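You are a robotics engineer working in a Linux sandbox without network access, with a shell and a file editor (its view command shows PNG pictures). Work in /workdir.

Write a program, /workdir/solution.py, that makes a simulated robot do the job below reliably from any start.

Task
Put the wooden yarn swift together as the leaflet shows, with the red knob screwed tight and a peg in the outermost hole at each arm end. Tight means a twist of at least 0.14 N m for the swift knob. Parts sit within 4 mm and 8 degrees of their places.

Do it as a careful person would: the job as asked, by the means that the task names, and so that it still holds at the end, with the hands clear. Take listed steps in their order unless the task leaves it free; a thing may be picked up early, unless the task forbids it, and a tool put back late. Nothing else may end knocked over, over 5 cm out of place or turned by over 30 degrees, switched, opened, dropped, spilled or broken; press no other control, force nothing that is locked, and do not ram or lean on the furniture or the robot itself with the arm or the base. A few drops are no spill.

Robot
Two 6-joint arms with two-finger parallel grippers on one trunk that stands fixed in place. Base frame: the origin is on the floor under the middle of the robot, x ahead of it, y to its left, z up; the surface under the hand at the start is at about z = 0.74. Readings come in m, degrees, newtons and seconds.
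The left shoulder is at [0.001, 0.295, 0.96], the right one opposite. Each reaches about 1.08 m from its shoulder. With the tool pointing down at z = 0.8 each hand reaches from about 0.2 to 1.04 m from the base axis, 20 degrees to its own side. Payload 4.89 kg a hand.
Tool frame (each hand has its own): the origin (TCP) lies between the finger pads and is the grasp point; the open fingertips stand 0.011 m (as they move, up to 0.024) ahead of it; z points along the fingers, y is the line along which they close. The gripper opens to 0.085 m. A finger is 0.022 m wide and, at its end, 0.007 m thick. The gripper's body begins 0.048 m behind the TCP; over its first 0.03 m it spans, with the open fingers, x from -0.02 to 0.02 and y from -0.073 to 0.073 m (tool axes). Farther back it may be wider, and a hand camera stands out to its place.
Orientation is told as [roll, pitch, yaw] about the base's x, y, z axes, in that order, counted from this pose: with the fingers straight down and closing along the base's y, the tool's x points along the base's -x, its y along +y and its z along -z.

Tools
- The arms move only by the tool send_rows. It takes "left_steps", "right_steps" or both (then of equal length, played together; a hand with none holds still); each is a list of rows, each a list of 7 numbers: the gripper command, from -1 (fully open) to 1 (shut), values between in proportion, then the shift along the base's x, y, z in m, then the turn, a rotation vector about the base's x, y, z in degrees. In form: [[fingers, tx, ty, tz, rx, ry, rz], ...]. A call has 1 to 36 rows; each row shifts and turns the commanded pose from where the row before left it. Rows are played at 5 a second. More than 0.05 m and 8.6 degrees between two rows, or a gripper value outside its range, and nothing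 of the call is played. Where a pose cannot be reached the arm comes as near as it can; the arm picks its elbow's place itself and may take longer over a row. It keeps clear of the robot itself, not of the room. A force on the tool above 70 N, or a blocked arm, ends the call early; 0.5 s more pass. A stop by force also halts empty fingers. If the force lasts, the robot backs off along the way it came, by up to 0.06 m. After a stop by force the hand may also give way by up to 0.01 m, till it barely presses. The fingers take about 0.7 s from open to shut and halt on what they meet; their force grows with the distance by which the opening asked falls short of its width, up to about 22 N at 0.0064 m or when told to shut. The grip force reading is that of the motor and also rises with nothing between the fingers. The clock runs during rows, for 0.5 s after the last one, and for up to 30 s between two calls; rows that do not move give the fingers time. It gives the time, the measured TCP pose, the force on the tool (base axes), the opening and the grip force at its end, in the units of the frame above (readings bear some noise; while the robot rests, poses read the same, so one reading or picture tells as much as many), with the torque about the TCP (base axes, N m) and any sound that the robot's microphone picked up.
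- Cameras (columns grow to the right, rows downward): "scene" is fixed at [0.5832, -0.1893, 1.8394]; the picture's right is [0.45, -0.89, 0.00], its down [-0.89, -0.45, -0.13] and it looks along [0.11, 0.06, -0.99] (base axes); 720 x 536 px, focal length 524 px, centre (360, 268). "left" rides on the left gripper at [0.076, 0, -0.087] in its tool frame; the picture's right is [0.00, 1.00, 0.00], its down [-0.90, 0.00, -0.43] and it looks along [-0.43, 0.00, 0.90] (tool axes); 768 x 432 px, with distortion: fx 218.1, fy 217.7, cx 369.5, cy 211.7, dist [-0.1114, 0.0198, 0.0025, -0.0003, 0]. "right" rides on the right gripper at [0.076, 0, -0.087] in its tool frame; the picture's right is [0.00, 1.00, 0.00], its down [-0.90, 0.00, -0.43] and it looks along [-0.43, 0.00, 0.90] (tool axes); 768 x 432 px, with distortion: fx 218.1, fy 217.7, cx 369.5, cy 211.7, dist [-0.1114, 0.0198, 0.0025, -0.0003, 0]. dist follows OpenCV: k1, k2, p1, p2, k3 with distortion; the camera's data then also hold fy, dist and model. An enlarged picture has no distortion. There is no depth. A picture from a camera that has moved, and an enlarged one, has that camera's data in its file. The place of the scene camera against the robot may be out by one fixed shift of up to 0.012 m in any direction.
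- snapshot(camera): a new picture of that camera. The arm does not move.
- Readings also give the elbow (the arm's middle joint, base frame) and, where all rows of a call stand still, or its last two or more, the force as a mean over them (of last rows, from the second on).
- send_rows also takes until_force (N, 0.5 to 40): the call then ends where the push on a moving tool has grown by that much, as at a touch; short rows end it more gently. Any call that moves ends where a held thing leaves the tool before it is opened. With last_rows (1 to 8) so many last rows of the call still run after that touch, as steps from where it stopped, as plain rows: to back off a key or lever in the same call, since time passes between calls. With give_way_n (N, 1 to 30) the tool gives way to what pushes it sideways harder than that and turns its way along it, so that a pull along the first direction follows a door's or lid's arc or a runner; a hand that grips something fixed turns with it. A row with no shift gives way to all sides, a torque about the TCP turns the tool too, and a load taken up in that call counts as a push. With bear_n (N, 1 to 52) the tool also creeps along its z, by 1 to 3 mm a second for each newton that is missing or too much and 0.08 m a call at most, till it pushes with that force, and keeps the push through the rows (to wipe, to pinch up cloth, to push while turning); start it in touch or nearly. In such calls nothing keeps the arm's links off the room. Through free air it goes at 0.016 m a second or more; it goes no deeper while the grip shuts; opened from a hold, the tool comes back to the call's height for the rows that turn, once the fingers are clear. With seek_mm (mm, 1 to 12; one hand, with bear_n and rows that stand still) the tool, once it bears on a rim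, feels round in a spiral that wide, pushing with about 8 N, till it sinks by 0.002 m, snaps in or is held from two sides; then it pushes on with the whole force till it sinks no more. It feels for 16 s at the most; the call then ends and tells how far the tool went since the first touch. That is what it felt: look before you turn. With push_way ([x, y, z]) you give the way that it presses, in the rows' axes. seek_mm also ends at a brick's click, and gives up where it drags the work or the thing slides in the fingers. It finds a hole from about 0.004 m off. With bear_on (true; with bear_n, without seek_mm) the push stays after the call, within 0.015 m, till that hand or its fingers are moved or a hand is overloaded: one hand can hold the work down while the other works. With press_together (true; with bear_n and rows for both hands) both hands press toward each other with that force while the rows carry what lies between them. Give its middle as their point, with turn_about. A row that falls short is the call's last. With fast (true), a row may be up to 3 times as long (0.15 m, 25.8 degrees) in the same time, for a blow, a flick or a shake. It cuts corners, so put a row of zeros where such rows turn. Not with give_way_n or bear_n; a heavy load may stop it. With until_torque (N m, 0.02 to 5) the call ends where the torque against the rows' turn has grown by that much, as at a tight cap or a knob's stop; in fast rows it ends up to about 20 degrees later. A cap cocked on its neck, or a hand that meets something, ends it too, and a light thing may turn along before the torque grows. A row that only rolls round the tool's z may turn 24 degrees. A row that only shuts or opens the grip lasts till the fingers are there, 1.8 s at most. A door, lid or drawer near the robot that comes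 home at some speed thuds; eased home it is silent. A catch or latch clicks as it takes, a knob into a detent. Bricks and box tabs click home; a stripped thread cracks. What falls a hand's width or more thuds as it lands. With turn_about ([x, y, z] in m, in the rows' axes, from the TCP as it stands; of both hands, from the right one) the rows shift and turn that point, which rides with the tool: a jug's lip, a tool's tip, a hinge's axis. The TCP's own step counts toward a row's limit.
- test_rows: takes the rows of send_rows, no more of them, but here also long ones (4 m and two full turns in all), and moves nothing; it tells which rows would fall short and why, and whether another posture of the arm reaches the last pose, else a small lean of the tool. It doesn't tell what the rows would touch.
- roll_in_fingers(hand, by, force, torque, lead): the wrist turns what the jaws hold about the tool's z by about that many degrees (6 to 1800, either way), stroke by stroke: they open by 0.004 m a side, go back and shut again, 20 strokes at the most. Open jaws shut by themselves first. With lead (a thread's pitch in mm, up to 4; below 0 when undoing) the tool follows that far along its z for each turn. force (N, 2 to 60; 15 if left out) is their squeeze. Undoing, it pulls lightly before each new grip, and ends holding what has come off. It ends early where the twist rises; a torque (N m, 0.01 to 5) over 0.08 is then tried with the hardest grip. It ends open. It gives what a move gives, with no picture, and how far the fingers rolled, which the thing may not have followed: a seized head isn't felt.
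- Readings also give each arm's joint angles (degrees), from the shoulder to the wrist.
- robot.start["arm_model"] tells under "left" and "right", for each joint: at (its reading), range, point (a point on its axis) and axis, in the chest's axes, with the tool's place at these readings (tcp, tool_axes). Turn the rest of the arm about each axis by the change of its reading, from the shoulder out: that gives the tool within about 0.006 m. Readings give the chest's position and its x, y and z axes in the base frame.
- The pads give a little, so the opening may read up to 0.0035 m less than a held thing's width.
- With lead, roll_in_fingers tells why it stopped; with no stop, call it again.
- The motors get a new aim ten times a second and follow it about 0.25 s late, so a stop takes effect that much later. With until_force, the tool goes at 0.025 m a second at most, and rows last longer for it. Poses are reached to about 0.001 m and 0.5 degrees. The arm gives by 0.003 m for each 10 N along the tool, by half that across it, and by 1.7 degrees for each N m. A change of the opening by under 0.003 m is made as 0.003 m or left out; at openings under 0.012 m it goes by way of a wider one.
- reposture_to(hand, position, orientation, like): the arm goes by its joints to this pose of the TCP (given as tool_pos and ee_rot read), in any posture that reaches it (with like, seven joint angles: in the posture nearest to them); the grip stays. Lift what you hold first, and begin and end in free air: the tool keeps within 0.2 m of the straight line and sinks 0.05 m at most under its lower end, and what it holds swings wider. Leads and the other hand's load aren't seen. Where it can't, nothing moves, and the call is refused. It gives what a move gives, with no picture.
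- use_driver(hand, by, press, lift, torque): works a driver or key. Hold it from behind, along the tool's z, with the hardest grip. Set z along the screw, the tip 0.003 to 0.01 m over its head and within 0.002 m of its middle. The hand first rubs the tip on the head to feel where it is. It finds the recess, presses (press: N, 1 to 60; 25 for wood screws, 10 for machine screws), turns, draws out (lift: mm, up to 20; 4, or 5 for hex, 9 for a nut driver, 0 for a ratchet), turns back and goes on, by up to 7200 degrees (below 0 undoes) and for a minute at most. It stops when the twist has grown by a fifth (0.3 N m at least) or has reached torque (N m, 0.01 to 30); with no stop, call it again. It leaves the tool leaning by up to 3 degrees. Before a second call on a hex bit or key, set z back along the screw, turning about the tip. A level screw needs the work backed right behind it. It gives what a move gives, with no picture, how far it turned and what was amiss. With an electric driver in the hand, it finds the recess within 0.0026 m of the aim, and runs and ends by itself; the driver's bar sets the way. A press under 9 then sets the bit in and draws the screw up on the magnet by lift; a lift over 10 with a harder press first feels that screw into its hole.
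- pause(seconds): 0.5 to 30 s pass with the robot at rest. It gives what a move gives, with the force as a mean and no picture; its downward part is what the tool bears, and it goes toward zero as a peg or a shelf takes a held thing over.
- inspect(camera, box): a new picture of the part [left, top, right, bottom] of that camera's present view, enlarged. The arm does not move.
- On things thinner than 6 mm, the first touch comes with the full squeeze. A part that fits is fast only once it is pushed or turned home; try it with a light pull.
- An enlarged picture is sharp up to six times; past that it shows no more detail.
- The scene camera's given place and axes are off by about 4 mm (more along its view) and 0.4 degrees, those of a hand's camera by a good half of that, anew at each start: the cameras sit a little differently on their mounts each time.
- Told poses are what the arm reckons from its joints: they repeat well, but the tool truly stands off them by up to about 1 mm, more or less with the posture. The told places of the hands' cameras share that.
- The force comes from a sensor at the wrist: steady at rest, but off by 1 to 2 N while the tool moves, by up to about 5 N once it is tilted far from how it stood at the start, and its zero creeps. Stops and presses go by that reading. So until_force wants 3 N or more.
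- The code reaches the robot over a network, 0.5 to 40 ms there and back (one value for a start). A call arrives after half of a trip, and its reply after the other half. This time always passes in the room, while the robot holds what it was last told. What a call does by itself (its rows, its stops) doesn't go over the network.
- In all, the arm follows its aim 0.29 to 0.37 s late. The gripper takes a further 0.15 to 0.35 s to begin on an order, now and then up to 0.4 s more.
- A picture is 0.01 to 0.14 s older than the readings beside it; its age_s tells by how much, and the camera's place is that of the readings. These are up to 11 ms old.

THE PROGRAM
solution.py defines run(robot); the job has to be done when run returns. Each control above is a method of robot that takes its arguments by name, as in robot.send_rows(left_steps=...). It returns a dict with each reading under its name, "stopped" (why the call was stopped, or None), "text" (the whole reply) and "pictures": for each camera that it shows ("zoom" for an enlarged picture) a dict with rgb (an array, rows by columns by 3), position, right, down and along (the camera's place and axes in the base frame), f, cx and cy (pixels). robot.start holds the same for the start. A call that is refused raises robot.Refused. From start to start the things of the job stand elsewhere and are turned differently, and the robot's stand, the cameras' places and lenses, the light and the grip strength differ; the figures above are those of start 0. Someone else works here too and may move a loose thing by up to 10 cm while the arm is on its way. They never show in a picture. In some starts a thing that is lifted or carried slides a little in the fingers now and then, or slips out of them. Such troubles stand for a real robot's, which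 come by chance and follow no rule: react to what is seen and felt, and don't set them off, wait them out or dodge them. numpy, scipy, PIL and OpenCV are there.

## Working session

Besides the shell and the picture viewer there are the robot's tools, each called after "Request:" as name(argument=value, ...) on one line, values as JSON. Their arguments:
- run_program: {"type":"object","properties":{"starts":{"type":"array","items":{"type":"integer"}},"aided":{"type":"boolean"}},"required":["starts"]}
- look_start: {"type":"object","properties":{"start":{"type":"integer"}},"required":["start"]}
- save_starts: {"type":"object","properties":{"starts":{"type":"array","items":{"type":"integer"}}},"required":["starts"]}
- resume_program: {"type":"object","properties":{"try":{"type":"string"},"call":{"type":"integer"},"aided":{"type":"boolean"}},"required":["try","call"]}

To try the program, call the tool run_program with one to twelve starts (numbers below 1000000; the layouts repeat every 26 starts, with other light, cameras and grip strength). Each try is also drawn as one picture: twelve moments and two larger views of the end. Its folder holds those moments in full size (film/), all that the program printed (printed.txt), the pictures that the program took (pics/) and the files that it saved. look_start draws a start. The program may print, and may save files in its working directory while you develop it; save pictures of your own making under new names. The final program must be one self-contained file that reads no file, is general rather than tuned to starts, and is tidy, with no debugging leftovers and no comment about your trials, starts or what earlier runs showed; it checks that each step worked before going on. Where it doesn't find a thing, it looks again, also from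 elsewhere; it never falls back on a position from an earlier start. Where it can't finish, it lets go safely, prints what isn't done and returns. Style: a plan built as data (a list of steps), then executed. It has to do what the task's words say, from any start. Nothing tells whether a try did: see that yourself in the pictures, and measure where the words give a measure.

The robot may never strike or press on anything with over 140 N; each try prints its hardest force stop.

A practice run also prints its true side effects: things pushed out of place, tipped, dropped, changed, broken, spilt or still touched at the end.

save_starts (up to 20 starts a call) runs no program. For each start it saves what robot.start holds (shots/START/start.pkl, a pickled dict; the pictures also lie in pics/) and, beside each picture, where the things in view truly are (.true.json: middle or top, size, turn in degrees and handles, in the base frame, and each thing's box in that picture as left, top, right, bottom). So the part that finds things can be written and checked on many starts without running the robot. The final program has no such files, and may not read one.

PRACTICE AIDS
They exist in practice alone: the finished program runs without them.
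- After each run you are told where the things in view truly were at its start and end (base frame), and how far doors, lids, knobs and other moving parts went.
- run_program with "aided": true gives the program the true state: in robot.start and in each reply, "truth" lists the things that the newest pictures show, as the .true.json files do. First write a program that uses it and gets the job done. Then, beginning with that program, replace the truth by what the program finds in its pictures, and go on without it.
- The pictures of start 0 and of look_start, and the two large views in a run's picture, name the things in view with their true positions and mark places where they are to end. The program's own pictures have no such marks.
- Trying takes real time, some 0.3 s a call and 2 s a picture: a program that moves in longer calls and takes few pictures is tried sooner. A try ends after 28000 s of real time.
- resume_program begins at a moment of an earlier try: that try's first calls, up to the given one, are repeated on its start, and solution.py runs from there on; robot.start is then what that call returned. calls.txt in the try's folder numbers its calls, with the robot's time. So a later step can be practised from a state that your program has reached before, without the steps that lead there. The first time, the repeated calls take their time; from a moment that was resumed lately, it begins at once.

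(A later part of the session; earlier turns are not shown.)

```bash
cd /workdir; ls; ls runs | tail -20; wc -l src/*; cat build.sh; cat src/a_geometry.py src/b_shapes.py
```

```text
backups
build.sh
data
pics
runs
scratch
shots
solution.py
src
start0
040_start17
040_start18
040_start19
040_start20
040_start21
040_start22
040_start7
040_start9
042_start13
042_start23
042_start24
042_start25
042_start26
042_start27
042_start28
042_start29
042_start31
042_start32
042_start4
042_start7
   108 src/a_geometry.py
   321 src/b_shapes.py
   270 src/c_vision.py
    70 src/cc_fallen.py
    83 src/d_map.py
   179 src/e_hand.py
   274 src/f_bench.py
   234 src/g_looking.py
   487 src/h_steps.py
    44 src/i_plan.py
  2070 total
#!/bin/bash
# usage: build.sh [final | dev [run_dir step [extra.py]]]
cd /workdir; cat src/*.py > solution.py
if [ "$1" != final ]; then cat scratch/hook.py >> solution.py
 [ -n "$2" ] && [ "$2" != - ] && echo "RESUME = ('/workdir/runs/$2', $3)" >> solution.py
 [ -n "$4" ] && cat $4 >> solution.py
fi
mkdir -p /tmp/b; cd /tmp/b; python /workdir/solution.py
"""Put the wooden yarn swift together as its leaflet shows.

The hand cameras find every part by fitting its outline to the picture. A plan (a list of
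steps) then builds the swift on a spot that both arms reach. Each step looks, grips, measures
how the part sits in the fingers, feels it into its seat and checks the result.

Lengths are in metres and angles in degrees. A pose is a 4 x 4 matrix in the base frame.
"""
import copy
import itertools
from collections import namedtuple

import cv2
import numpy as np
from scipy.spatial.transform import Rotation

MM = 0.001
UP = np.array([0.0, 0.0, 1.0])
TABLE = 0.74


class Trouble(Exception):
    """A step went wrong in a way that another try may mend."""


class Stuck(Exception):
    """The job cannot be carried further."""


# ---------------------------------------------------------------- poses

def pose_of(position=(0, 0, 0), rotation=None):
    pose = np.eye(4)
    pose[:3, 3] = position
    if rotation is not None:
        pose[:3, :3] = rotation
    return pose


def turn(vector):
    """The rotation matrix of a rotation vector."""
    return Rotation.from_rotvec(np.asarray(vector, float), degrees=True).as_matrix()


def turn_between(start, end):
    """The rotation vector that takes one rotation matrix to another."""
    return Rotation.from_matrix(end @ start.T).as_rotvec(degrees=True)


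def level(x, y, z, yaw=0.0):
    return pose_of((x, y, z), turn(UP * yaw))


def nudge(pose, step):
    """The pose after a shift and a turn (six numbers) in its own axes."""
    return pose @ pose_of(step[:3], turn(step[3:6]))


def shifted(pose, shift):
    return pose_of(shift) @ pose


def raised(pose, height):
    return shifted(pose, UP * height)


def inverse(pose):
    return np.linalg.inv(pose)


def apply(pose, points):
    return np.asarray(points, float) @ pose[:3, :3].T + pose[:3, 3]


def unit(vectors):
    return vectors / (np.linalg.norm(vectors, axis=-1, keepdims=True) + 1e-12)


def ramp(values, zero, one):
    return np.clip((values - zero) / (one - zero), 0, 1)


def bearing(vector):
    return np.degrees(np.arctan2(vector[1], vector[0]))


def along(yaw):
    return np.array([np.cos(np.radians(yaw)), np.sin(np.radians(yaw)), 0.0])


def yaw_of(pose):
    return bearing(pose[:3, 0]) if abs(pose[2, 0]) < 0.7 else bearing(pose[:3, 1]) - 90


def wrap(angle, period=360.0):
    return (angle + period / 2) % period - period / 2


def slant(pose):
    """How far the z axis of a pose stands off the vertical."""
    return np.degrees(np.arccos(np.clip(pose[2, 2], -1, 1)))


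def apart(a, b):
    """The level distance between two poses."""
    return np.linalg.norm(a[:2, 3] - b[:2, 3])


# ---------------------------------------------------------------- shapes

# How the colour (log brightness, log red/green, log green/blue) changes on crossing an edge
# outward. ANY takes a change of whatever kind.
ANY, RED, YELLOW, HOLE, PAPER = range(5)
CHANGE = np.array([[0, 0, 0], [0, -2, 0], [0, 0, -1.5], [0.3, 1.4, 0], [-0.8, 1.5, 2]], np.float32)

Edges = namedtuple("Edges", "points tangents outward kinds groups")


def edges_of(points, tangents, outward, kinds, group):
    count = len(points)
    return Edges(points, np.broadcast_to(tangents, (count, 3)), np.broadcast_to(outward, (count, 3)),
                 np.broadcast_to(kinds, count), np.full(count, group, "U8"))


def join(parts):
    return Edges(*(np.concatenate(column) for column in zip(*parts)))


def choose(edges, keep):
    return Edges(*(column[keep] for column in edges))


def line_edge(a, b, outward, kind, group, spacing=4 * MM):
    a, b = np.asarray(a, float), np.asarray(b, float)
    count = max(2, int(np.linalg.norm(b - a) / spacing))
    shares = (np.arange(count) + 0.5) / count
    return edges_of(a + np.outer(shares, b - a), unit(b - a), outward, kind, group)


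def ring(radius):
    """Outward and tangent directions round a level circle."""
    angles = np.linspace(0, 2 * np.pi, int(np.clip(radius / MM * 4, 24, 64)), endpoint=False)
    outward = np.stack([np.cos(angles), np.sin(angles), 0 * angles], 1)
    return outward, np.cross(UP, outward)


def crossing(starts, rays, low, high):
    """The stretch of each ray that lies between the bounds on all the given axes."""
    rays = np.where(np.abs(rays) < 1e-9, 1e-9, rays)
    first, second = (low - starts) / rays, (high - starts) / rays
    return np.minimum(first, second).max(-1), np.maximum(first, second).min(-1)


class Piece:
    """Part of a shape. It may show edges, block the sight and take up room."""

    def outline(self, eye):
        return []

    def hides(self, points, eye):
        return np.zeros(len(points), bool)

    def distance(self, points):
        return np.full(points.shape[:-1], np.inf)


class Block(Piece):
    """A box between two corners."""

    def __init__(self, low, high):
        self.low, self.high = np.array(low) * MM, np.array(high) * MM

    def hides(self, points, eye):
        enter, leave = crossing(points, eye - points, self.low + 0.2 * MM, self.high - 0.2 * MM)
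        return np.maximum(enter, 0) < np.minimum(leave, 1)

    def distance(self, points):
        return np.linalg.norm(np.maximum(0, np.maximum(self.low - points, points - self.high)), axis=-1)


class Prism(Piece):
    """A profile in the x-z plane (counter-clockwise, a group name for each side), drawn along y."""

    def __init__(self, profile, groups, width, kind):
        self.profile, self.groups = np.array(profile, float) * MM, groups
        self.half, self.kind = width * MM / 2, kind

    def outline(self, eye):
        corners = np.insert(self.profile, 1, 0, axis=1)
        runs = np.roll(corners, -1, 0) - corners
        normals = unit(np.cross(runs, [0, 1, 0])) * -1
        facing = np.einsum("ij,ij->i", normals, eye - corners) > 0
        found = []
        for i, (corner, run, group) in enumerate(zip(corners, runs, self.groups)):
            for side in (np.array([0, 1, 0]), np.array([0, -1, 0])):
                start, side_seen = corner + side * self.half, eye @ side > self.half
                if facing[i] or side_seen:
                    kind = ANY if facing[i] and side_seen else self.kind
                    outward = side if facing[i] else normals[i]
                    found.append(line_edge(start, start + run, outward, kind, group))
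            convex = runs[i] @ normals[i - 1] < 0
            both = facing[i] and facing[i - 1]
            if both or (convex and (facing[i] or facing[i - 1])):
                names = {group, self.groups[i - 1]}
                name = "end" if "notch" not in names else "lip" if corner[2] == corners[:, 2].max() else "notch"
                kind = self.kind if name == "end" and not both else ANY
                across = np.array([0, self.half, 0])
                outward = normals[i - 1] if facing[i] else normals[i]
                found.append(line_edge(corner - across, corner + across, outward, kind, name, 2.5 * MM))
        return found


class Lathe(Piece):
    """A turned body on a vertical axis; the profile lists (radius, height) from the bottom up."""

    def __init__(self, profile, kind, group="body", at=(0, 0, 0), creases=()):
        self.profile, self.at = np.array(profile, float) * MM, np.array(at, float) * MM
        self.kind, self.group, self.creases = kind, group, creases

    def hides(self, points, eye):
        starts, rays = points - self.at, eye - points
        a = np.sum(rays[:, :2] ** 2, 1) + 1e-12
        b = np.sum(starts[:, :2] * rays[:, :2], 1)
        hidden = np.zeros(len(points), bool)
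        for (r0, z0), (r1, z1) in zip(self.profile, self.profile[1:]):
            if z1 > z0:
                spread = b * b - a * (np.sum(starts[:, :2] ** 2, 1) - (min(r0, r1) - 0.2 * MM) ** 2)
                root = np.sqrt(np.maximum(spread, 0))
                enter, leave = crossing(starts[:, 2:], rays[:, 2:], z0 + 0.1 * MM, z1 - 0.1 * MM)
                enter, leave = np.maximum(enter, (-b - root) / a), np.minimum(leave, (-b + root) / a)
                hidden |= (spread > 0) & (np.maximum(enter, 0) < np.minimum(leave, 1))
        return hidden

    def distance(self, points):
        local, (radii, heights) = points - self.at, self.profile.T
        beside = np.linalg.norm(local[..., :2], axis=-1) - radii.max()
        beyond = np.maximum(heights[0] - local[..., 2], local[..., 2] - heights[-1])
        return np.hypot(np.maximum(beside, 0), np.maximum(beyond, 0))

    def outline(self, eye):
        eye = eye - self.at
        profile = np.vstack([[0, self.profile[0, 1]], self.profile, [0, self.profile[-1, 1]]])
        runs = np.diff(profile, axis=0)
        normals = unit(np.stack([runs[:, 1], -runs[:, 0]], 1))
        found = []
        for i, (radius, height) in enumerate(self.profile):
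            outward, tangents = ring(radius)
            points = outward * radius + UP * height
            faces = [outward * n[0] + UP * n[1] for n in normals[i:i + 2]]
            below, above = (np.sum(face * (eye - points), 1) > 0 for face in faces)
            rim = (below != above) & (runs[i + 1] @ normals[i] < 0)
            crease = below & above & (i in self.creases)
            edges = edges_of(points + self.at, tangents, faces[0] + faces[1],
                             np.where(rim, self.kind, ANY), self.group)
            found.append(choose(edges, rim | crease))
        for (r0, z0), (r1, z1), (nr, nz) in zip(profile, profile[1:], normals):
            cosine = (r0 - nz * (eye[2] - z0) / nr) / np.hypot(*eye[:2]) if z1 - z0 > 2 * MM else 1
            if abs(cosine) < 1:
                for sign in (1, -1):
                    side = along(bearing(eye) + sign * np.degrees(np.arccos(cosine)))
                    found.append(line_edge(self.at + side * r0 + UP * z0, self.at + side * r1 + UP * z1,
                                           side, self.kind, self.group, 1.5 * MM))
        return found


class Hole(Piece):
    """The round mouth of a hole in a face that looks up (or down, with way = -1)."""

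    def __init__(self, at, diameter, group="hole", kind=HOLE, way=1):
        self.at, self.radius = np.array(at, float) * MM, diameter * MM / 2
        self.group, self.kind, self.way = group, kind, way

    def outline(self, eye):
        outward, tangents = ring(self.radius)
        edges = edges_of(self.at + outward * self.radius, tangents, outward, self.kind, self.group)
        return [edges] if (eye - self.at)[2] * self.way > 0 else []


class Sheet(Piece):
    """A sheet of paper that leans back on a stand."""

    def __init__(self, corners):
        self.corners = np.array(corners, float) * MM

    def outline(self, eye):
        middle = self.corners.mean(0)
        return [line_edge(a, b, unit((a + b) / 2 - middle), PAPER, "body", 8 * MM)
                for a, b in zip(self.corners[:3], self.corners[1:])]

    def distance(self, points):
        top, bottom = self.corners[:2]
        front = unit(np.cross(bottom - top, [0, 1, 0])) * -1
        gaps = [(points - bottom) @ front, -points[..., 0], np.abs(points[..., 1]) - top[1], points[..., 2] - top[2]]
        return np.maximum(np.max(gaps, 0), 0)


class Shape:
    """A rigid thing: its pieces, and the size of the upright box round it (x, y, height)."""

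    def __init__(self, size, *pieces, round_=False):
        self.size, self.pieces, self.round = np.array(size, float) * MM, pieces, round_
        self.height = self.size[2]
        self.middle = UP * self.height / 2

    def hides(self, pose, points, eye):
        back = inverse(pose)
        points, eye = apply(back, points), apply(back, eye)
        return np.any([piece.hides(points, eye) for piece in self.pieces], 0)

    def outline(self, pose, eye):
        """The edges seen from the eye, in the thing's own axes."""
        near = apply(inverse(pose), eye)
        edges = join([edge for piece in self.pieces for edge in piece.outline(near)])
        return choose(edges, ~self.hides(pose, apply(pose, edges.points), eye))

    def distance(self, pose, points):
        points = apply(inverse(pose), points)
        return np.min([piece.distance(points) for piece in self.pieces], 0)

    def hull(self):
        """Points along the edges of the box round the thing, or round its rims."""
        if self.round:
            rim = ring(self.size[0] / 2)[0][::4] * self.size[0] / 2
        else:
            xs, half = np.linspace(-0.5, 0.5, int(self.size[0] / 0.01)) * self.size[0], self.size[1] / 2
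            rim = np.array([(x, y, 0) for x in xs for y in (-half, half)])
        return np.vstack([rim + UP * z for z in np.linspace(0, self.height, 2 + int(self.height / 0.025))])

    def posed(self, middle, rotation):
        """The pose that has the thing's middle at a point."""
        return pose_of(middle, rotation) @ pose_of(-self.middle)


class Member(Piece):
    """A whole shape as a piece of a bigger one."""

    def __init__(self, shape, pose):
        self.shape, self.pose = shape, pose

    def outline(self, eye):
        edges, rotation = self.shape.outline(self.pose, eye), self.pose[:3, :3]
        return [Edges(apply(self.pose, edges.points), edges.tangents @ rotation.T, edges.outward @ rotation.T,
                      np.where(edges.kinds == HOLE, HOLE, ANY), edges.groups)]

    def hides(self, points, eye):
        return self.shape.hides(self.pose, points, eye)


def group(base, members):
    """Several (shape, pose) pairs as one shape that has its origin at the base pose."""
    return Shape((0, 0, 0), *(Member(shape, inverse(base) @ pose) for shape, pose in members))


def bar(length, width, height, notch, notch_up, *extras):
    """A bar along x with a half-lap notch in its middle."""
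    end, gap, half = length / 2, notch / 2, height / 2
    if notch_up:
        profile = [(-end, 0), (end, 0), (end, height), (gap, height), (gap, half), (-gap, half),
                   (-gap, height), (-end, height)]
        groups = ["side", "end", "side", "notch", "notch", "notch", "side", "end"]
    else:
        profile = [(-end, 0), (-gap, 0), (-gap, half), (gap, half), (gap, 0), (end, 0),
                   (end, height), (-end, height)]
        groups = ["side", "notch", "notch", "notch", "side", "end", "side", "end"]
    web = (0, half) if notch_up else (half, height)
    return Shape((length, width, height), Prism(profile, groups, width, RED),
                 Block((-end, -width / 2, 0), (-gap, width / 2, height)),
                 Block((gap, -width / 2, 0), (end, width / 2, height)),
                 Block((-gap - 1, -width / 2, web[0]), (gap + 1, width / 2, web[1])), *extras)


def sockets():
    return [Hole((side * x, 0, 18), 10.7, "sockets") for side in (1, -1) for x in (110, 150, 190)]


# The kit, in millimetres. Each thing has its origin in the middle of its underside.
PIN = Shape((8, 8, 83.3), Lathe([(4, 12), (4, 81.5), (3, 83.3)], ANY, "pin", creases=(2,)), round_=True)
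PIN_FOOT = bar(300, 35.75, 24, 36.9, True, *PIN.pieces)
CROSS_FOOT = bar(300, 35.75, 24, 36.9, False, Hole((0, 0, 24), 9.4))
LOWER_ARM = bar(419.7, 29.8, 18, 30.8, True, Hole((0, 0, 9), 9.1), *sockets())
UPPER_ARM = bar(419.7, 29.8, 18, 30.8, False, Hole((0, 0, 18), 9.1), *sockets())
SPACER = Shape((41.6, 41.6, 22), Lathe([(20.5, 0), (20.8, 0.3), (20.8, 21.7), (20.5, 22)], RED, creases=(3,)),
               Hole((0, 0, 22), 9), round_=True)
WASHER = Shape((32, 32, 3), Lathe([(15.7, 0), (16, 0.3), (16, 2.7), (15.7, 3)], YELLOW),
               Hole((0, 0, 3), 9, kind=ANY), round_=True)
KNOB = Shape((34, 34, 26), Lathe([(10.6, 0), (10.6, 7), (17, 7), (17, 21), (13, 26)], RED, creases=(4,)),
             round_=True)
PEG = Shape((16, 16, 102), Lathe([(3.9, 0), (4.8, 2.3), (4.8, 16), (8, 16), (8, 86), (6.7, 90), (8.3, 96),
                                  (5.8, 102)], ANY), round_=True)
RACK = Shape((104, 200, 22),
             Prism([(-52, 0), (52, 0), (52, 22), (12, 22), (12, 4), (-52, 4)],
                   ["side", "end", "side", "notch", "side", "end"], 200, YELLOW),
             Block((-52, -100, 0), (52, 100, 4)), Block((12, -100, 0), (52, 100, 22)),
             *(Block((-50.5, y - 7, 0), (-8.5, y + 7, 14)) for y in (40, -40)))
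RACK_PEGS = [level(32 * MM, y * MM, 6 * MM) for y in (75, 25, -25, -75)]
RACK_WASHERS = [level(-29.5 * MM, y * MM, 14 * MM) for y in (40, -40)]
LEAFLET = Shape((148, 420, 265), Sheet([(148, 210, 265), (0, 210, 8), (0, -210, 8), (148, -210, 265)]))

PITCH = 1.25 * MM

# How the bars are turned against the pin foot, in the order in which they go on.
YAWS = {PIN_FOOT: 0, CROSS_FOOT: 90, LOWER_ARM: 45, UPPER_ARM: 135}


def reach_of_fingers(opening):
    """How far the fingertips stand ahead of the TCP."""
    return np.interp(opening / MM, [15, 30, 45, 60, 85], [23.6, 22.7, 20.9, 18.0, 10.0]) * MM


def gripper_shape(opening):
    """The gripper as it blocks its own camera's sight, in the tool's axes."""
    inner, tip = opening / MM / 2 - 0.5, reach_of_fingers(opening) / MM + 1
    blocks = [Block((-40, -40, -140), (40, 40, -70)), Block((-21, -40, -75), (21, 40, -46))]
    for side in (1, -1):
        for half, outer, front in ((12.5, inner + 14, tip), (18, 80, tip - 36)):
            near, far = sorted((side * inner, side * outer))
            blocks.append(Block((-half, near, -90), (half, far, front)))
    return Shape((0, 0, 0), *blocks)


def gripper_hull(opening):
    """Balls (x, y, z and radius in the tool's axes) that cover fingers, body, camera and wrist."""
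    inner, tip = opening / MM / 2, reach_of_fingers(opening) / MM
    balls = [(x, side * (inner + share * thick), tip - back, 0)
             for back, half, thick in ((0, 11, 7), (10, 11, 8), (22, 11, 10), (34, 13, 14), (46, 19, 25), (58, 19, 35))
             for x in np.linspace(-half, half, 5) for share in (0, 0.5, 1) for side in (1, -1)]
    balls += [(x, y, z, 8) for x in (-12, 0, 12) for y in np.linspace(-65, 65, 11) for z in (-56, -70)]
    balls += [(0, 0, -115, 45), (0, 0, -150, 45), (0, 0, -190, 48), (0, 0, -242, 65), (80, 0, -98, 33)]
    return np.array(balls) * MM
```

```bash
cd /workdir; cat src/c_vision.py
```

```text
# ---------------------------------------------------------------- pictures

class View:
    """One picture, with the camera's true pose and the things that may block its sight."""

    def __init__(self, picture, mount=np.eye(4), blockers=()):
        axes = np.stack([picture["right"], picture["down"], picture["along"]], 1)
        self.told = pose_of(picture["position"], Rotation.from_matrix(axes).as_matrix())
        self.pose, self.blockers = self.told @ mount, list(blockers)
        self.focal = np.array([picture["f"], picture.get("fy", picture["f"])])
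        self.centre = np.array([picture["cx"], picture["cy"]])
        self.distortion = picture.get("dist")
        self.rgb = np.asarray(picture["rgb"], np.float32)
        self.size = np.array(self.rgb.shape[1::-1])
        self.smoothed = {}

    @property
    def eye(self):
        return self.pose[:3, 3]

    def project(self, points, camera=None):
        seen = apply(inverse(self.pose if camera is None else camera), points)
        depth = np.maximum(seen[..., 2], 1e-3)
        x, y = seen[..., 0] / depth, seen[..., 1] / depth
        if self.distortion is not None:
            k1, k2, p1, p2, k3 = self.distortion
            r2 = x * x + y * y
            gain = 1 + r2 * (k1 + r2 * (k2 + r2 * k3))
            x, y = (x * gain + 2 * p1 * x * y + p2 * (r2 + 2 * x * x),
                    y * gain + p1 * (r2 + 2 * y * y) + 2 * p2 * x * y)
        return np.stack([x, y], -1) * self.focal + self.centre

    def pixel_size(self, point):
        return max(apply(inverse(self.pose), point)[2], 0.03) / self.focal[0]

    def shows(self, points, others=()):
        pixels = self.project(points)
        shown = np.all((pixels > 3) & (pixels < self.size - 4), -1)
        for shape, pose in [*self.blockers, *others]:
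            shown &= ~shape.hides(pose, points, self.eye)
        return shown

    def sample(self, pixels, blur):
        """The colours at the pixels, smoothed over about so many pixels."""
        blur = round(2 * max(blur, 0.5)) / 2
        if blur not in self.smoothed:
            self.smoothed[blur] = cv2.GaussianBlur(self.rgb, (0, 0), blur)
        flat = pixels.reshape(-1, 2).astype(np.float32)
        padded = np.pad(flat, ((0, 1024 - len(flat) % 1024), (0, 0))).reshape(-1, 1024, 2)
        colours = cv2.remap(self.smoothed[blur], padded, None, cv2.INTER_LINEAR, borderMode=cv2.BORDER_REPLICATE)
        return colours.reshape(-1, 3)[:len(flat)].reshape(*pixels.shape[:-1], 3)

    def edges(self, shape, pose, others=()):
        """The edges of a thing that this picture shows, with their pixels and outward normals."""
        edges = shape.outline(pose, self.eye)
        edges = choose(edges, self.shows(apply(pose, edges.points), others))
        behind = apply(pose, edges.points + edges.outward * MM)
        behind += unit(behind - self.eye) * 0.25
        for other, place in others:
            backed = other.hides(place, behind, self.eye) & (edges.kinds != HOLE)
            edges = edges._replace(kinds=np.where(backed, ANY, edges.kinds))
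        pixels = self.project(apply(pose, edges.points))
        ahead, outside = (self.project(apply(pose, edges.points + way * 0.1 * MM)) - pixels
                          for way in (edges.tangents, edges.outward))
        normals = unit(ahead[:, ::-1] * [1, -1])
        return edges, pixels, normals * np.where(np.sum(normals * outside, 1) < 0, -1, 1)[:, None]


def hues(rgb):
    """Log brightness, log red/green and log green/blue; light and shade hardly change the last two."""
    logs = np.log(rgb + 8)
    return np.stack([logs.mean(-1), logs[..., 0] - logs[..., 1], logs[..., 1] - logs[..., 2]], -1)


def against_table(colours, seen):
    """Hues relative to those of the table top, which is the brightest common thing among the hues seen."""
    return colours - np.median(seen[seen[:, 0] > np.median(seen[:, 0]) - 0.2], 0)


def likeness(shape, colours):
    """How much some hues, relative to the table top, look like the stuff that a thing is made of."""
    light, red, yellow = np.moveaxis(colours, -1, 0)
    if shape is KNOB:
        return ramp(red, 0.6, 0.9) * ramp(red - yellow, 0.4, 0.7)
    if shape is SPACER:
        return ramp(light, -0.6, -1.0) * ramp(red, 0.05, 0.18) * ramp(red, 0.7, 0.5) * ramp(yellow, 0.45, 0.3)
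    if shape is WASHER:
        return ramp(yellow, 0.55, 0.85) * ramp(yellow - red, 0.2, 0.45)
    if shape is PEG:
        return ramp(light, -0.55, -0.3) * ramp(yellow, 0.12, 0.25) * ramp(red, 0.5, 0.35)
    if shape is RACK:
        return ramp(yellow, 0.25, 0.4) * ramp(yellow - red, -0.05, 0.1)
    return ramp(red, 0.3, 0.45) * ramp(red, 1.1, 0.9) * ramp(yellow - red, 0.1, 0.0) * ramp(light, -2.0, -1.7)


def contrast(inner, outer, kinds):
    """How well the colours on the two sides of edges suit their kinds, from 0 to 1."""
    step = hues(outer) - hues(inner)
    strength = np.where(kinds == ANY, np.linalg.norm(step * [1, 2, 2], axis=-1) * 0.8,
                        np.maximum(np.sum(step * CHANGE[kinds], -1), 0))
    return strength / (strength + 0.3)


def group_weights(edges):
    """Weights that keep long edges from outvoting small features."""
    _, index, counts = np.unique(edges.groups, return_inverse=True, return_counts=True)
    weights = counts[index] ** -0.5
    return weights / weights.sum()


def outlines(views, shape, pose, count, others=()):
    """For each picture that shows a thing: the picture, some of the edges, their normals and the size of a pixel."""
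    found = []
    for view in views:
        edges, _, normals = view.edges(shape, pose, others)
        if len(normals) >= 12:
            pick = np.linspace(0, len(normals) - 1, min(len(normals), count)).astype(int)
            found.append((view, choose(edges, pick), normals[pick], view.pixel_size(pose[:3, 3])))
    return found


def either_side(view, points, normals, width):
    """The colours so many pixels inside and outside of edge points."""
    pixels = view.project(points)
    return [view.sample(pixels + side * width * normals, 0.6 * width) for side in (-1, 1)]


def search(views, shape, pose, reach, turn_reach=0.0, others=()):
    """The best match among poses shifted in the thing's own x and y and turned about its z."""
    sights = outlines(views, shape, pose, 240, others)
    if not sights:
        return pose
    reach = np.broadcast_to(reach, 2)
    step = max(min(pixel for *_, pixel in sights), np.sqrt(reach.prod()) / 12)
    radius = max(np.linalg.norm(edges.points[:, :2], axis=1).max() for _, edges, *_ in sights)
    turns = np.linspace(-turn_reach, turn_reach, 2 * int(np.ceil(np.radians(turn_reach) * radius / step / 1.5)) + 1)
    xs, ys = (np.linspace(-r, r, 2 * int(np.ceil(r / step)) + 1) for r in reach)
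    shifts = np.array([(x, y, 0) for x in xs for y in ys])
    scores = np.zeros((len(turns), len(shifts)))
    for (view, edges, normals, pixel), (row, yaw) in itertools.product(sights, enumerate(turns)):
        points = apply(pose, edges.points @ turn(UP * yaw).T + shifts[:, None])
        inner, outer = either_side(view, points, normals, max(1.2, step / pixel))
        scores[row] += contrast(inner, outer, edges.kinds) @ group_weights(edges)
    row, column = np.unravel_index(scores.argmax(), scores.shape)
    return pose @ level(*shifts[column], turns[row])


Matches = namedtuple("Matches", "edges normals pixels offsets strengths")


def match(view, shape, pose, window, others=(), sharp=False):
    """For each edge point, the picture's edge within so many pixels along its normal."""
    edges, pixels, normals = view.edges(shape, pose, others)
    offsets = np.linspace(-window, window, 21)
    width = max(1.2, window / 4)
    tangents = normals[:, None, ::-1] * [1, -1]
    line = pixels[:, None] + offsets[:, None] * normals[:, None]
    inner, outer = (np.mean([view.sample(line + side * width * normals[:, None] + t * tangents, 0.6 * width)
                             for t in (-1.5, 0, 1.5)], 0) for side in (-1, 1))
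    kinds = edges.kinds[:, None]
    suited = contrast(inner, outer, kinds * 0 + ANY if sharp else kinds)
    response = suited / (1 - suited)
    if sharp:
        step = outer - inner
        response = np.where(kinds == HOLE, step @ (1.07, -0.93, 0.07), np.linalg.norm(step, axis=-1))
    best = np.argmax(response * np.exp(-0.3 * (offsets / window) ** 2), 1)
    rows, inside = np.arange(len(best)), np.clip(best, 1, len(offsets) - 2)
    before, peak, after = (response[rows, inside + k] for k in (-1, 0, 1))
    vertex = np.clip(0.5 * (before - after) / np.minimum(before - 2 * peak + after, -1e-6), -1, 1)
    found = offsets[inside] + vertex * (offsets[1] - offsets[0])
    return Matches(edges, normals, pixels + found[:, None] * normals, found, suited[rows, best] * (best == inside))


def misfit(view, matches, pose, camera=None):
    """The distances in pixels between a thing's edges and their matches."""
    return np.sum((view.project(apply(pose, matches.edges.points), camera) - matches.pixels) * matches.normals, 1)


def solve(gaps, values, all_matches, window):
    """Robust Gauss-Newton: shrink gaps(values), with a unit prior that draws the values to zero."""
    trust = np.concatenate([40 * m.strengths ** 2 * group_weights(m.edges) for m in all_matches])
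    for softness in np.geomspace(window, window / 3, 5):
        now = gaps(values)
        slopes = np.stack([(gaps(values + step) - now) / 1e-3 for step in np.eye(len(values)) * 1e-3], 1)
        weighted = slopes.T * trust / (1 + (now / softness) ** 2) ** 2
        values = values - np.linalg.solve(weighted @ slopes + np.eye(len(values)), weighted @ now + values)
    return values


def windows(view, pose, play):
    """Ever narrower search windows in pixels, from the play of a first guess down."""
    widest = max(4.0, play / view.pixel_size(pose[:3, 3]))
    return list(zip(np.geomspace(widest, 3.0, 4), [False] * 4)) + [(3.0, True), (2.5, True)]


Fit = namedtuple("Fit", "pose score marks")


def marks_of(views, shape, pose, others=()):
    """The share of edge points that the pictures confirm, in all and for each group of edges."""
    hits, groups = [], []
    for view in views:
        slack = max(1.2, 0.35 * MM / view.pixel_size(pose[:3, 3]))
        both = [match(view, shape, pose, 2.5 * slack, others, sharp) for sharp in (False, True)]
        hits.append(np.max([(np.abs(m.offsets) < slack) * ramp(m.strengths, 0.1, 0.28) for m in both], 0))
        groups.append(both[0].edges.groups)
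    hits, groups = np.concatenate(hits), np.concatenate(groups)
    marks = {str(name): hits[groups == name].mean() for name in set(groups) if np.sum(groups == name) >= 8}
    return Fit(pose, float(np.mean(list(marks.values()))) if marks else 0.0, marks)


def refine(views, shape, guess, spread, play=2 * MM, others=(), prior=None):
    """Fit a pose to the pictures. It may leave the prior by about the spread (shifts in mm, turns)."""
    prior = guess if prior is None else prior
    scale = np.array(spread, float) * [MM, MM, MM, 1, 1, 1]
    free = scale > 0
    offset = inverse(prior) @ guess
    start = np.concatenate([offset[:3, 3], turn_between(np.eye(3), offset[:3, :3])])
    values = start[free] / scale[free]

    def placed(numbers):
        step = np.zeros(6)
        step[free] = numbers * scale[free]
        return nudge(prior, step)

    for stage in zip(*(windows(view, guess, play) for view in views)):
        found = [(view, match(view, shape, placed(values), window, others, sharp))
                 for view, (window, sharp) in zip(views, stage)]
        found = [(view, matches) for view, matches in found if len(matches.pixels) >= 8]
        if not found:
            return Fit(guess, 0.0, {})
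        values = solve(lambda v: np.concatenate([misfit(view, matches, placed(v)) for view, matches in found]),
                       values, [matches for _, matches in found], max(window for window, _ in stage))
    return marks_of(views, shape, placed(values), others)


def locate(views, shape, guess, reach, turn_reach=0.0, height=0.5, others=()):
    """Find a thing that stands level near a guess; its height may be off by so many millimetres."""
    rough = search(views, shape, guess, reach, turn_reach, others)
    return refine(views, shape, rough, (6, 6, height, 0, 0, turn_reach), max(2 * MM, np.max(reach) / 6), others)


def calibrate(views, shape, guess, others):
    """The error of a camera's mount, and the pose of a level bar that its pictures show."""
    scale = np.array([3 * MM] * 3 + [0.3] * 3 + [10 * MM, 10 * MM, 3 * MM, 2.0])

    def poses(numbers):
        step = numbers * scale
        return nudge(np.eye(4), step[:6]), guess @ level(*step[6:])

    def gaps(numbers):
        mount, pose = poses(numbers)
        return np.concatenate([misfit(view, matches, pose, view.told @ mount) for view, matches in zip(views, found)])

    alone = [max((locate([view], shape, raised(guess, lift), 10 * MM, 2, 3, others) for lift in (0, 5 * MM, -5 * MM)),
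                 key=lambda fit: fit.score) for view in views]
    found = [match(view, shape, fit.pose, 3.0, others, True) for view, fit in zip(views, alone)]
    found = [matches._replace(strengths=matches.strengths * fit.score ** 2) for matches, fit in zip(found, alone)]
    values = np.zeros(10)
    for window in (60, 20, 6):
        values = solve(gaps, values, found, window)
    for window in (4.0, 3.0, 2.5):
        mount, pose = poses(values)
        for view in views:
            view.pose = view.told @ mount
        found = [match(view, shape, pose, window, others, True) for view in views]
        values = solve(gaps, values, found, window)
    return poses(values)[0], [marks_of([view], shape, pose, others) for view in views]
```

```bash
cd /workdir; cat src/cc_fallen.py src/d_map.py
```

```text
# ---------------------------------------------------------------- things that have fallen

def tinted(view, shape, others):
    """A copy of a close-up that shows what looks like a thing's stuff. Where other things are, that counts for less."""
    pixels = np.moveaxis(np.mgrid[:view.size[1]:4, :view.size[0]:4][::-1], 0, -1) + 1.5
    rays = np.insert((pixels - view.centre) / view.focal, 2, 1, axis=-1).reshape(-1, 3) @ view.pose[:3, :3].T
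    bare = view.shows(view.eye + rays * (TABLE - view.eye[2]) / rays[:, 2:], others)
    colours = hues(view.sample(pixels, 1.5)).reshape(-1, 3)
    tint = likeness(shape, against_table(colours, colours[bare] if bare.any() else colours)) * (0.4 + 0.6 * bare)
    other = copy.copy(view)
    other.rgb = cv2.resize(np.dstack([tint.reshape(pixels.shape[:2])] * 3).astype(np.float32), tuple(view.size))
    other.smoothed = {}
    return other


def swarm(views, shape, guess, reach):
    """Match a thing's outline to tinted pictures with ever narrower swarms of poses, shifted and turned every way."""
    random, sights = np.random.default_rng(0), outlines(views, shape, guess, 80)
    free = np.array([1, 1, 1, 1, 1, not shape.round])
    levers = np.sqrt(np.sum(shape.size ** 2) - shape.size ** 2) / 2
    steps = random.uniform(-1, 1, (3000, 6)) * ([reach] * 3 + [25] * 3) * free
    for width in np.geomspace(7, 1.5, 10) * MM:
        scores = np.zeros(len(steps))
        for view, edges, normals, pixel in sights:
            points = (edges.points - shape.middle) @ turn(-steps[:, 3:]) + shape.middle + steps[:, None, :3]
            inner, outer = either_side(view, apply(guess, points), normals, width / pixel)
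            scores += (inner - outer)[..., 0] @ group_weights(edges)
        best = steps[np.argsort(-scores)[:40]]
        steps = np.repeat(best, 15, 0) + random.normal(size=(600, 6)) * 0.6 * width * [1, 1, 1, *np.degrees(1 / levers)] * free
    return Fit(shape.posed(apply(guess, shape.middle + best[0, :3]), guess[:3, :3] @ turn(best[0, 3:])), scores.max(), {})


def attitudes(shape, yaw):
    """Rough ways in which a fallen thing may lie."""
    if not shape.round:
        return [turn(UP * yaw) @ turn((roll, 0, 0)) for roll in range(0, 360, 90)]
    tilts = {PEG: (0, 90), WASHER: (0, 50), SPACER: (0, 45, 90), KNOB: (0, 45, 90, 135, 180)}[shape]
    return [turn(UP * way) @ turn((0, tilt, 0)) for tilt in tilts for way in range(0, 360, 45 if tilt % 180 else 360)]


def trued(shape, pose, others):
    """A fitted pose made level if it is nearly so, and set on the table or on the top that it nearly touches."""
    axis, tilt = pose[:3, 2], slant(pose)
    if shape in (SPACER, WASHER) and tilt > 90:
        axis, tilt = -axis, 180 - tilt
    if tilt < 3:
        rotation = turn(UP * yaw_of(pose))
    else:
        rotation = turn(UP * bearing(axis)) @ turn((0, tilt, 0)) if shape.round else pose[:3, :3]
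    pose = shape.posed(apply(pose, shape.middle), rotation)
    floors = [TABLE] + [place[2, 3] + other.height for other, place in others]
    gap = min((apply(pose, shape.hull())[:, 2].min() - floor for floor in floors), key=abs)
    return raised(pose, -gap) if abs(gap) < 2 * MM else pose


def locate_fallen(views, shape, guess, reach, others):
    """Find a thing that may lie any way round, and on other things, in close-ups from several sides."""
    tints, middle = [tinted(view, shape, others) for view in views], (*apply(guess, shape.middle)[:2], TABLE + 30 * MM)
    rough = [swarm(tints, shape, shape.posed(middle, attitude), reach) for attitude in attitudes(shape, yaw_of(guess))]
    best = Fit(None, 0.0, {})
    for start in rough[:1] + sorted(rough[1:], key=lambda fit: -fit.score)[:5]:
        fit = start
        for play in (4 * MM, 2 * MM):
            fit = refine(views, shape, fit.pose, (5, 5, 5, 15, 15, 0 if shape.round else 5), play, others)
        core = apply(fit.pose, shape.middle + (0.35 * shape.size[0], 0, 0))
        if start.score > 0.1 and fit.score > best.score + 0.02 and all(other.distance(place, core) > 0 for other, place in others):
            best = fit._replace(pose=trued(shape, fit.pose, others))
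    return best
# ---------------------------------------------------------------- the table from above

class TableMap:
    """The table as wide pictures show it, redrawn from above, in colours relative to its top."""

    CELL = 2.5 * MM
    CORNER, CELLS = np.array([0.42, -0.92]), (360, 600)

    def __init__(self, views):
        self.views = views
        self.grid = np.moveaxis(np.indices(self.CELLS), 0, -1) * self.CELL + self.CORNER
        self.hues = self.colours(TABLE + 15 * MM)
        self.top = self.find_top()

    def colours(self, height):
        """The hues at a height; each cell takes them from the nearest camera that sees it."""
        points = np.dstack([self.grid, np.full(self.CELLS, height)]).reshape(-1, 3)
        merged, nearest = np.full((len(points), 3), [-3.0, 0, 0]), np.full(len(points), np.inf)
        for view in self.views:
            distance = np.where(view.shows(points), np.linalg.norm(points - view.eye, axis=1), np.inf)
            colours = hues(view.sample(view.project(points), 0.8))
            merged[distance < nearest] = against_table(colours, colours[distance < 1.25 * distance.min()])[distance < nearest]
            nearest = np.minimum(nearest, distance)
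        return merged.reshape(*self.CELLS, 3).astype(np.float32)

    def find_top(self):
        """The table's front, right and left edge, as the x of the first and the y of the others."""
        light, red, yellow = np.moveaxis(self.colours(TABLE), -1, 0)
        plain = (light > -0.6) & (np.abs(red) < 0.17) & (np.abs(yellow) < 0.22)
        front = np.argmax(plain.mean(1) > 0.5 * plain.mean(1).max())
        across = np.flatnonzero(plain[front:front + 100].mean(0) > 0.5)
        return self.grid[front, 0, 0], self.grid[0, across[0], 1], self.grid[0, across[-1], 1]

    def inside(self, points):
        """How far points lie inside the table's edges."""
        front, right, left = self.top
        return np.min([points[..., 0] - front, points[..., 1] - right, left - points[..., 1]], 0)

    def patches(self, shape, count, size=None, taken=()):
        """Level poses where a patch of a thing's colour and size stands out, the best first."""
        cells = np.dstack([self.grid, np.full(self.CELLS, TABLE + 10 * MM)])
        mask = likeness(shape, self.hues) * (self.inside(self.grid) > -5 * MM)
        for other, pose in taken:
            mask = mask * (other.distance(pose, cells) > 4 * MM)
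        length, width = (int(side / self.CELL) // 2 * 2 + 1 for side in (shape.size[:2] if size is None else size))
        rim = 5 if min(length, width) > 20 else 4
        inside, ends, sides = np.zeros((3, length + 2 * rim + 4, width + 2 * rim + 8), np.float32)
        inside[rim + 3:-rim - 3, rim + 5:-rim - 5] = 1
        ends[:rim, rim + 4:-rim - 4] = ends[-rim:, rim + 4:-rim - 4] = 1
        sides[rim:-rim, :rim] = sides[rim:-rim, -rim:] = 1
        template = inside / inside.sum() - 0.3 * ends / ends.sum() - 0.6 * sides / sides.sum()
        span = int(np.hypot(*template.shape)) // 2 * 2 + 1
        best, yaws = np.full(self.CELLS, -1.0), np.zeros(self.CELLS)
        for yaw in [0] if length == width else range(0, 180, 3):
            spin = cv2.getRotationMatrix2D(tuple((np.array(template.shape[::-1]) - 1) / 2), yaw, 1)
            spin[:, 2] += (span - np.array(template.shape[::-1])) / 2
            score = cv2.filter2D(mask.astype(np.float32), -1, cv2.warpAffine(template, spin, (span, span)))
            yaws[score > best], best = yaw, np.maximum(best, score)
        found = []
        while len(found) < count and best.max() > 0.3:
            cell = np.unravel_index(best.argmax(), best.shape)
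            pose = level(*self.grid[cell], TABLE, yaws[cell])
            found.append(pose)
            local = np.abs((self.grid - pose[:2, 3]) @ pose[:2, :2])
            best[np.all(local < np.array([length * 0.6, width * 0.9]) * self.CELL, -1)] = -1
        return found

    def views_of(self, pose):
        """The pictures taken from near enough a place to show it well."""
        distances = np.array([np.linalg.norm(view.eye - pose[:3, 3]) for view in self.views])
        return [view for view, distance in zip(self.views, distances) if distance < 1.12 * distances.min()]

    def find_leaflet(self, scene):
        """The leaflet stands somewhere at the back and faces the robot."""
        fits = []
        for x, y in itertools.product((1.04, 0.96, 1.12, 1.2), (-0.16, -0.32, 0.0)):
            rough = search([scene, *self.views], LEAFLET, level(x, y, TABLE), (0.04, 0.08), 12)
            near, far = (locate(views, LEAFLET, rough, 20 * MM, 2, height=3) for views in (self.views, [scene]))
            fits.append(Fit(near.pose if apart(near.pose, far.pose) < 0.03 else far.pose,
                            (near.score + far.score) / 2, {}))
            if fits[-1].score > 0.75:
                break
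        return max(fits, key=lambda fit: fit.score)
```

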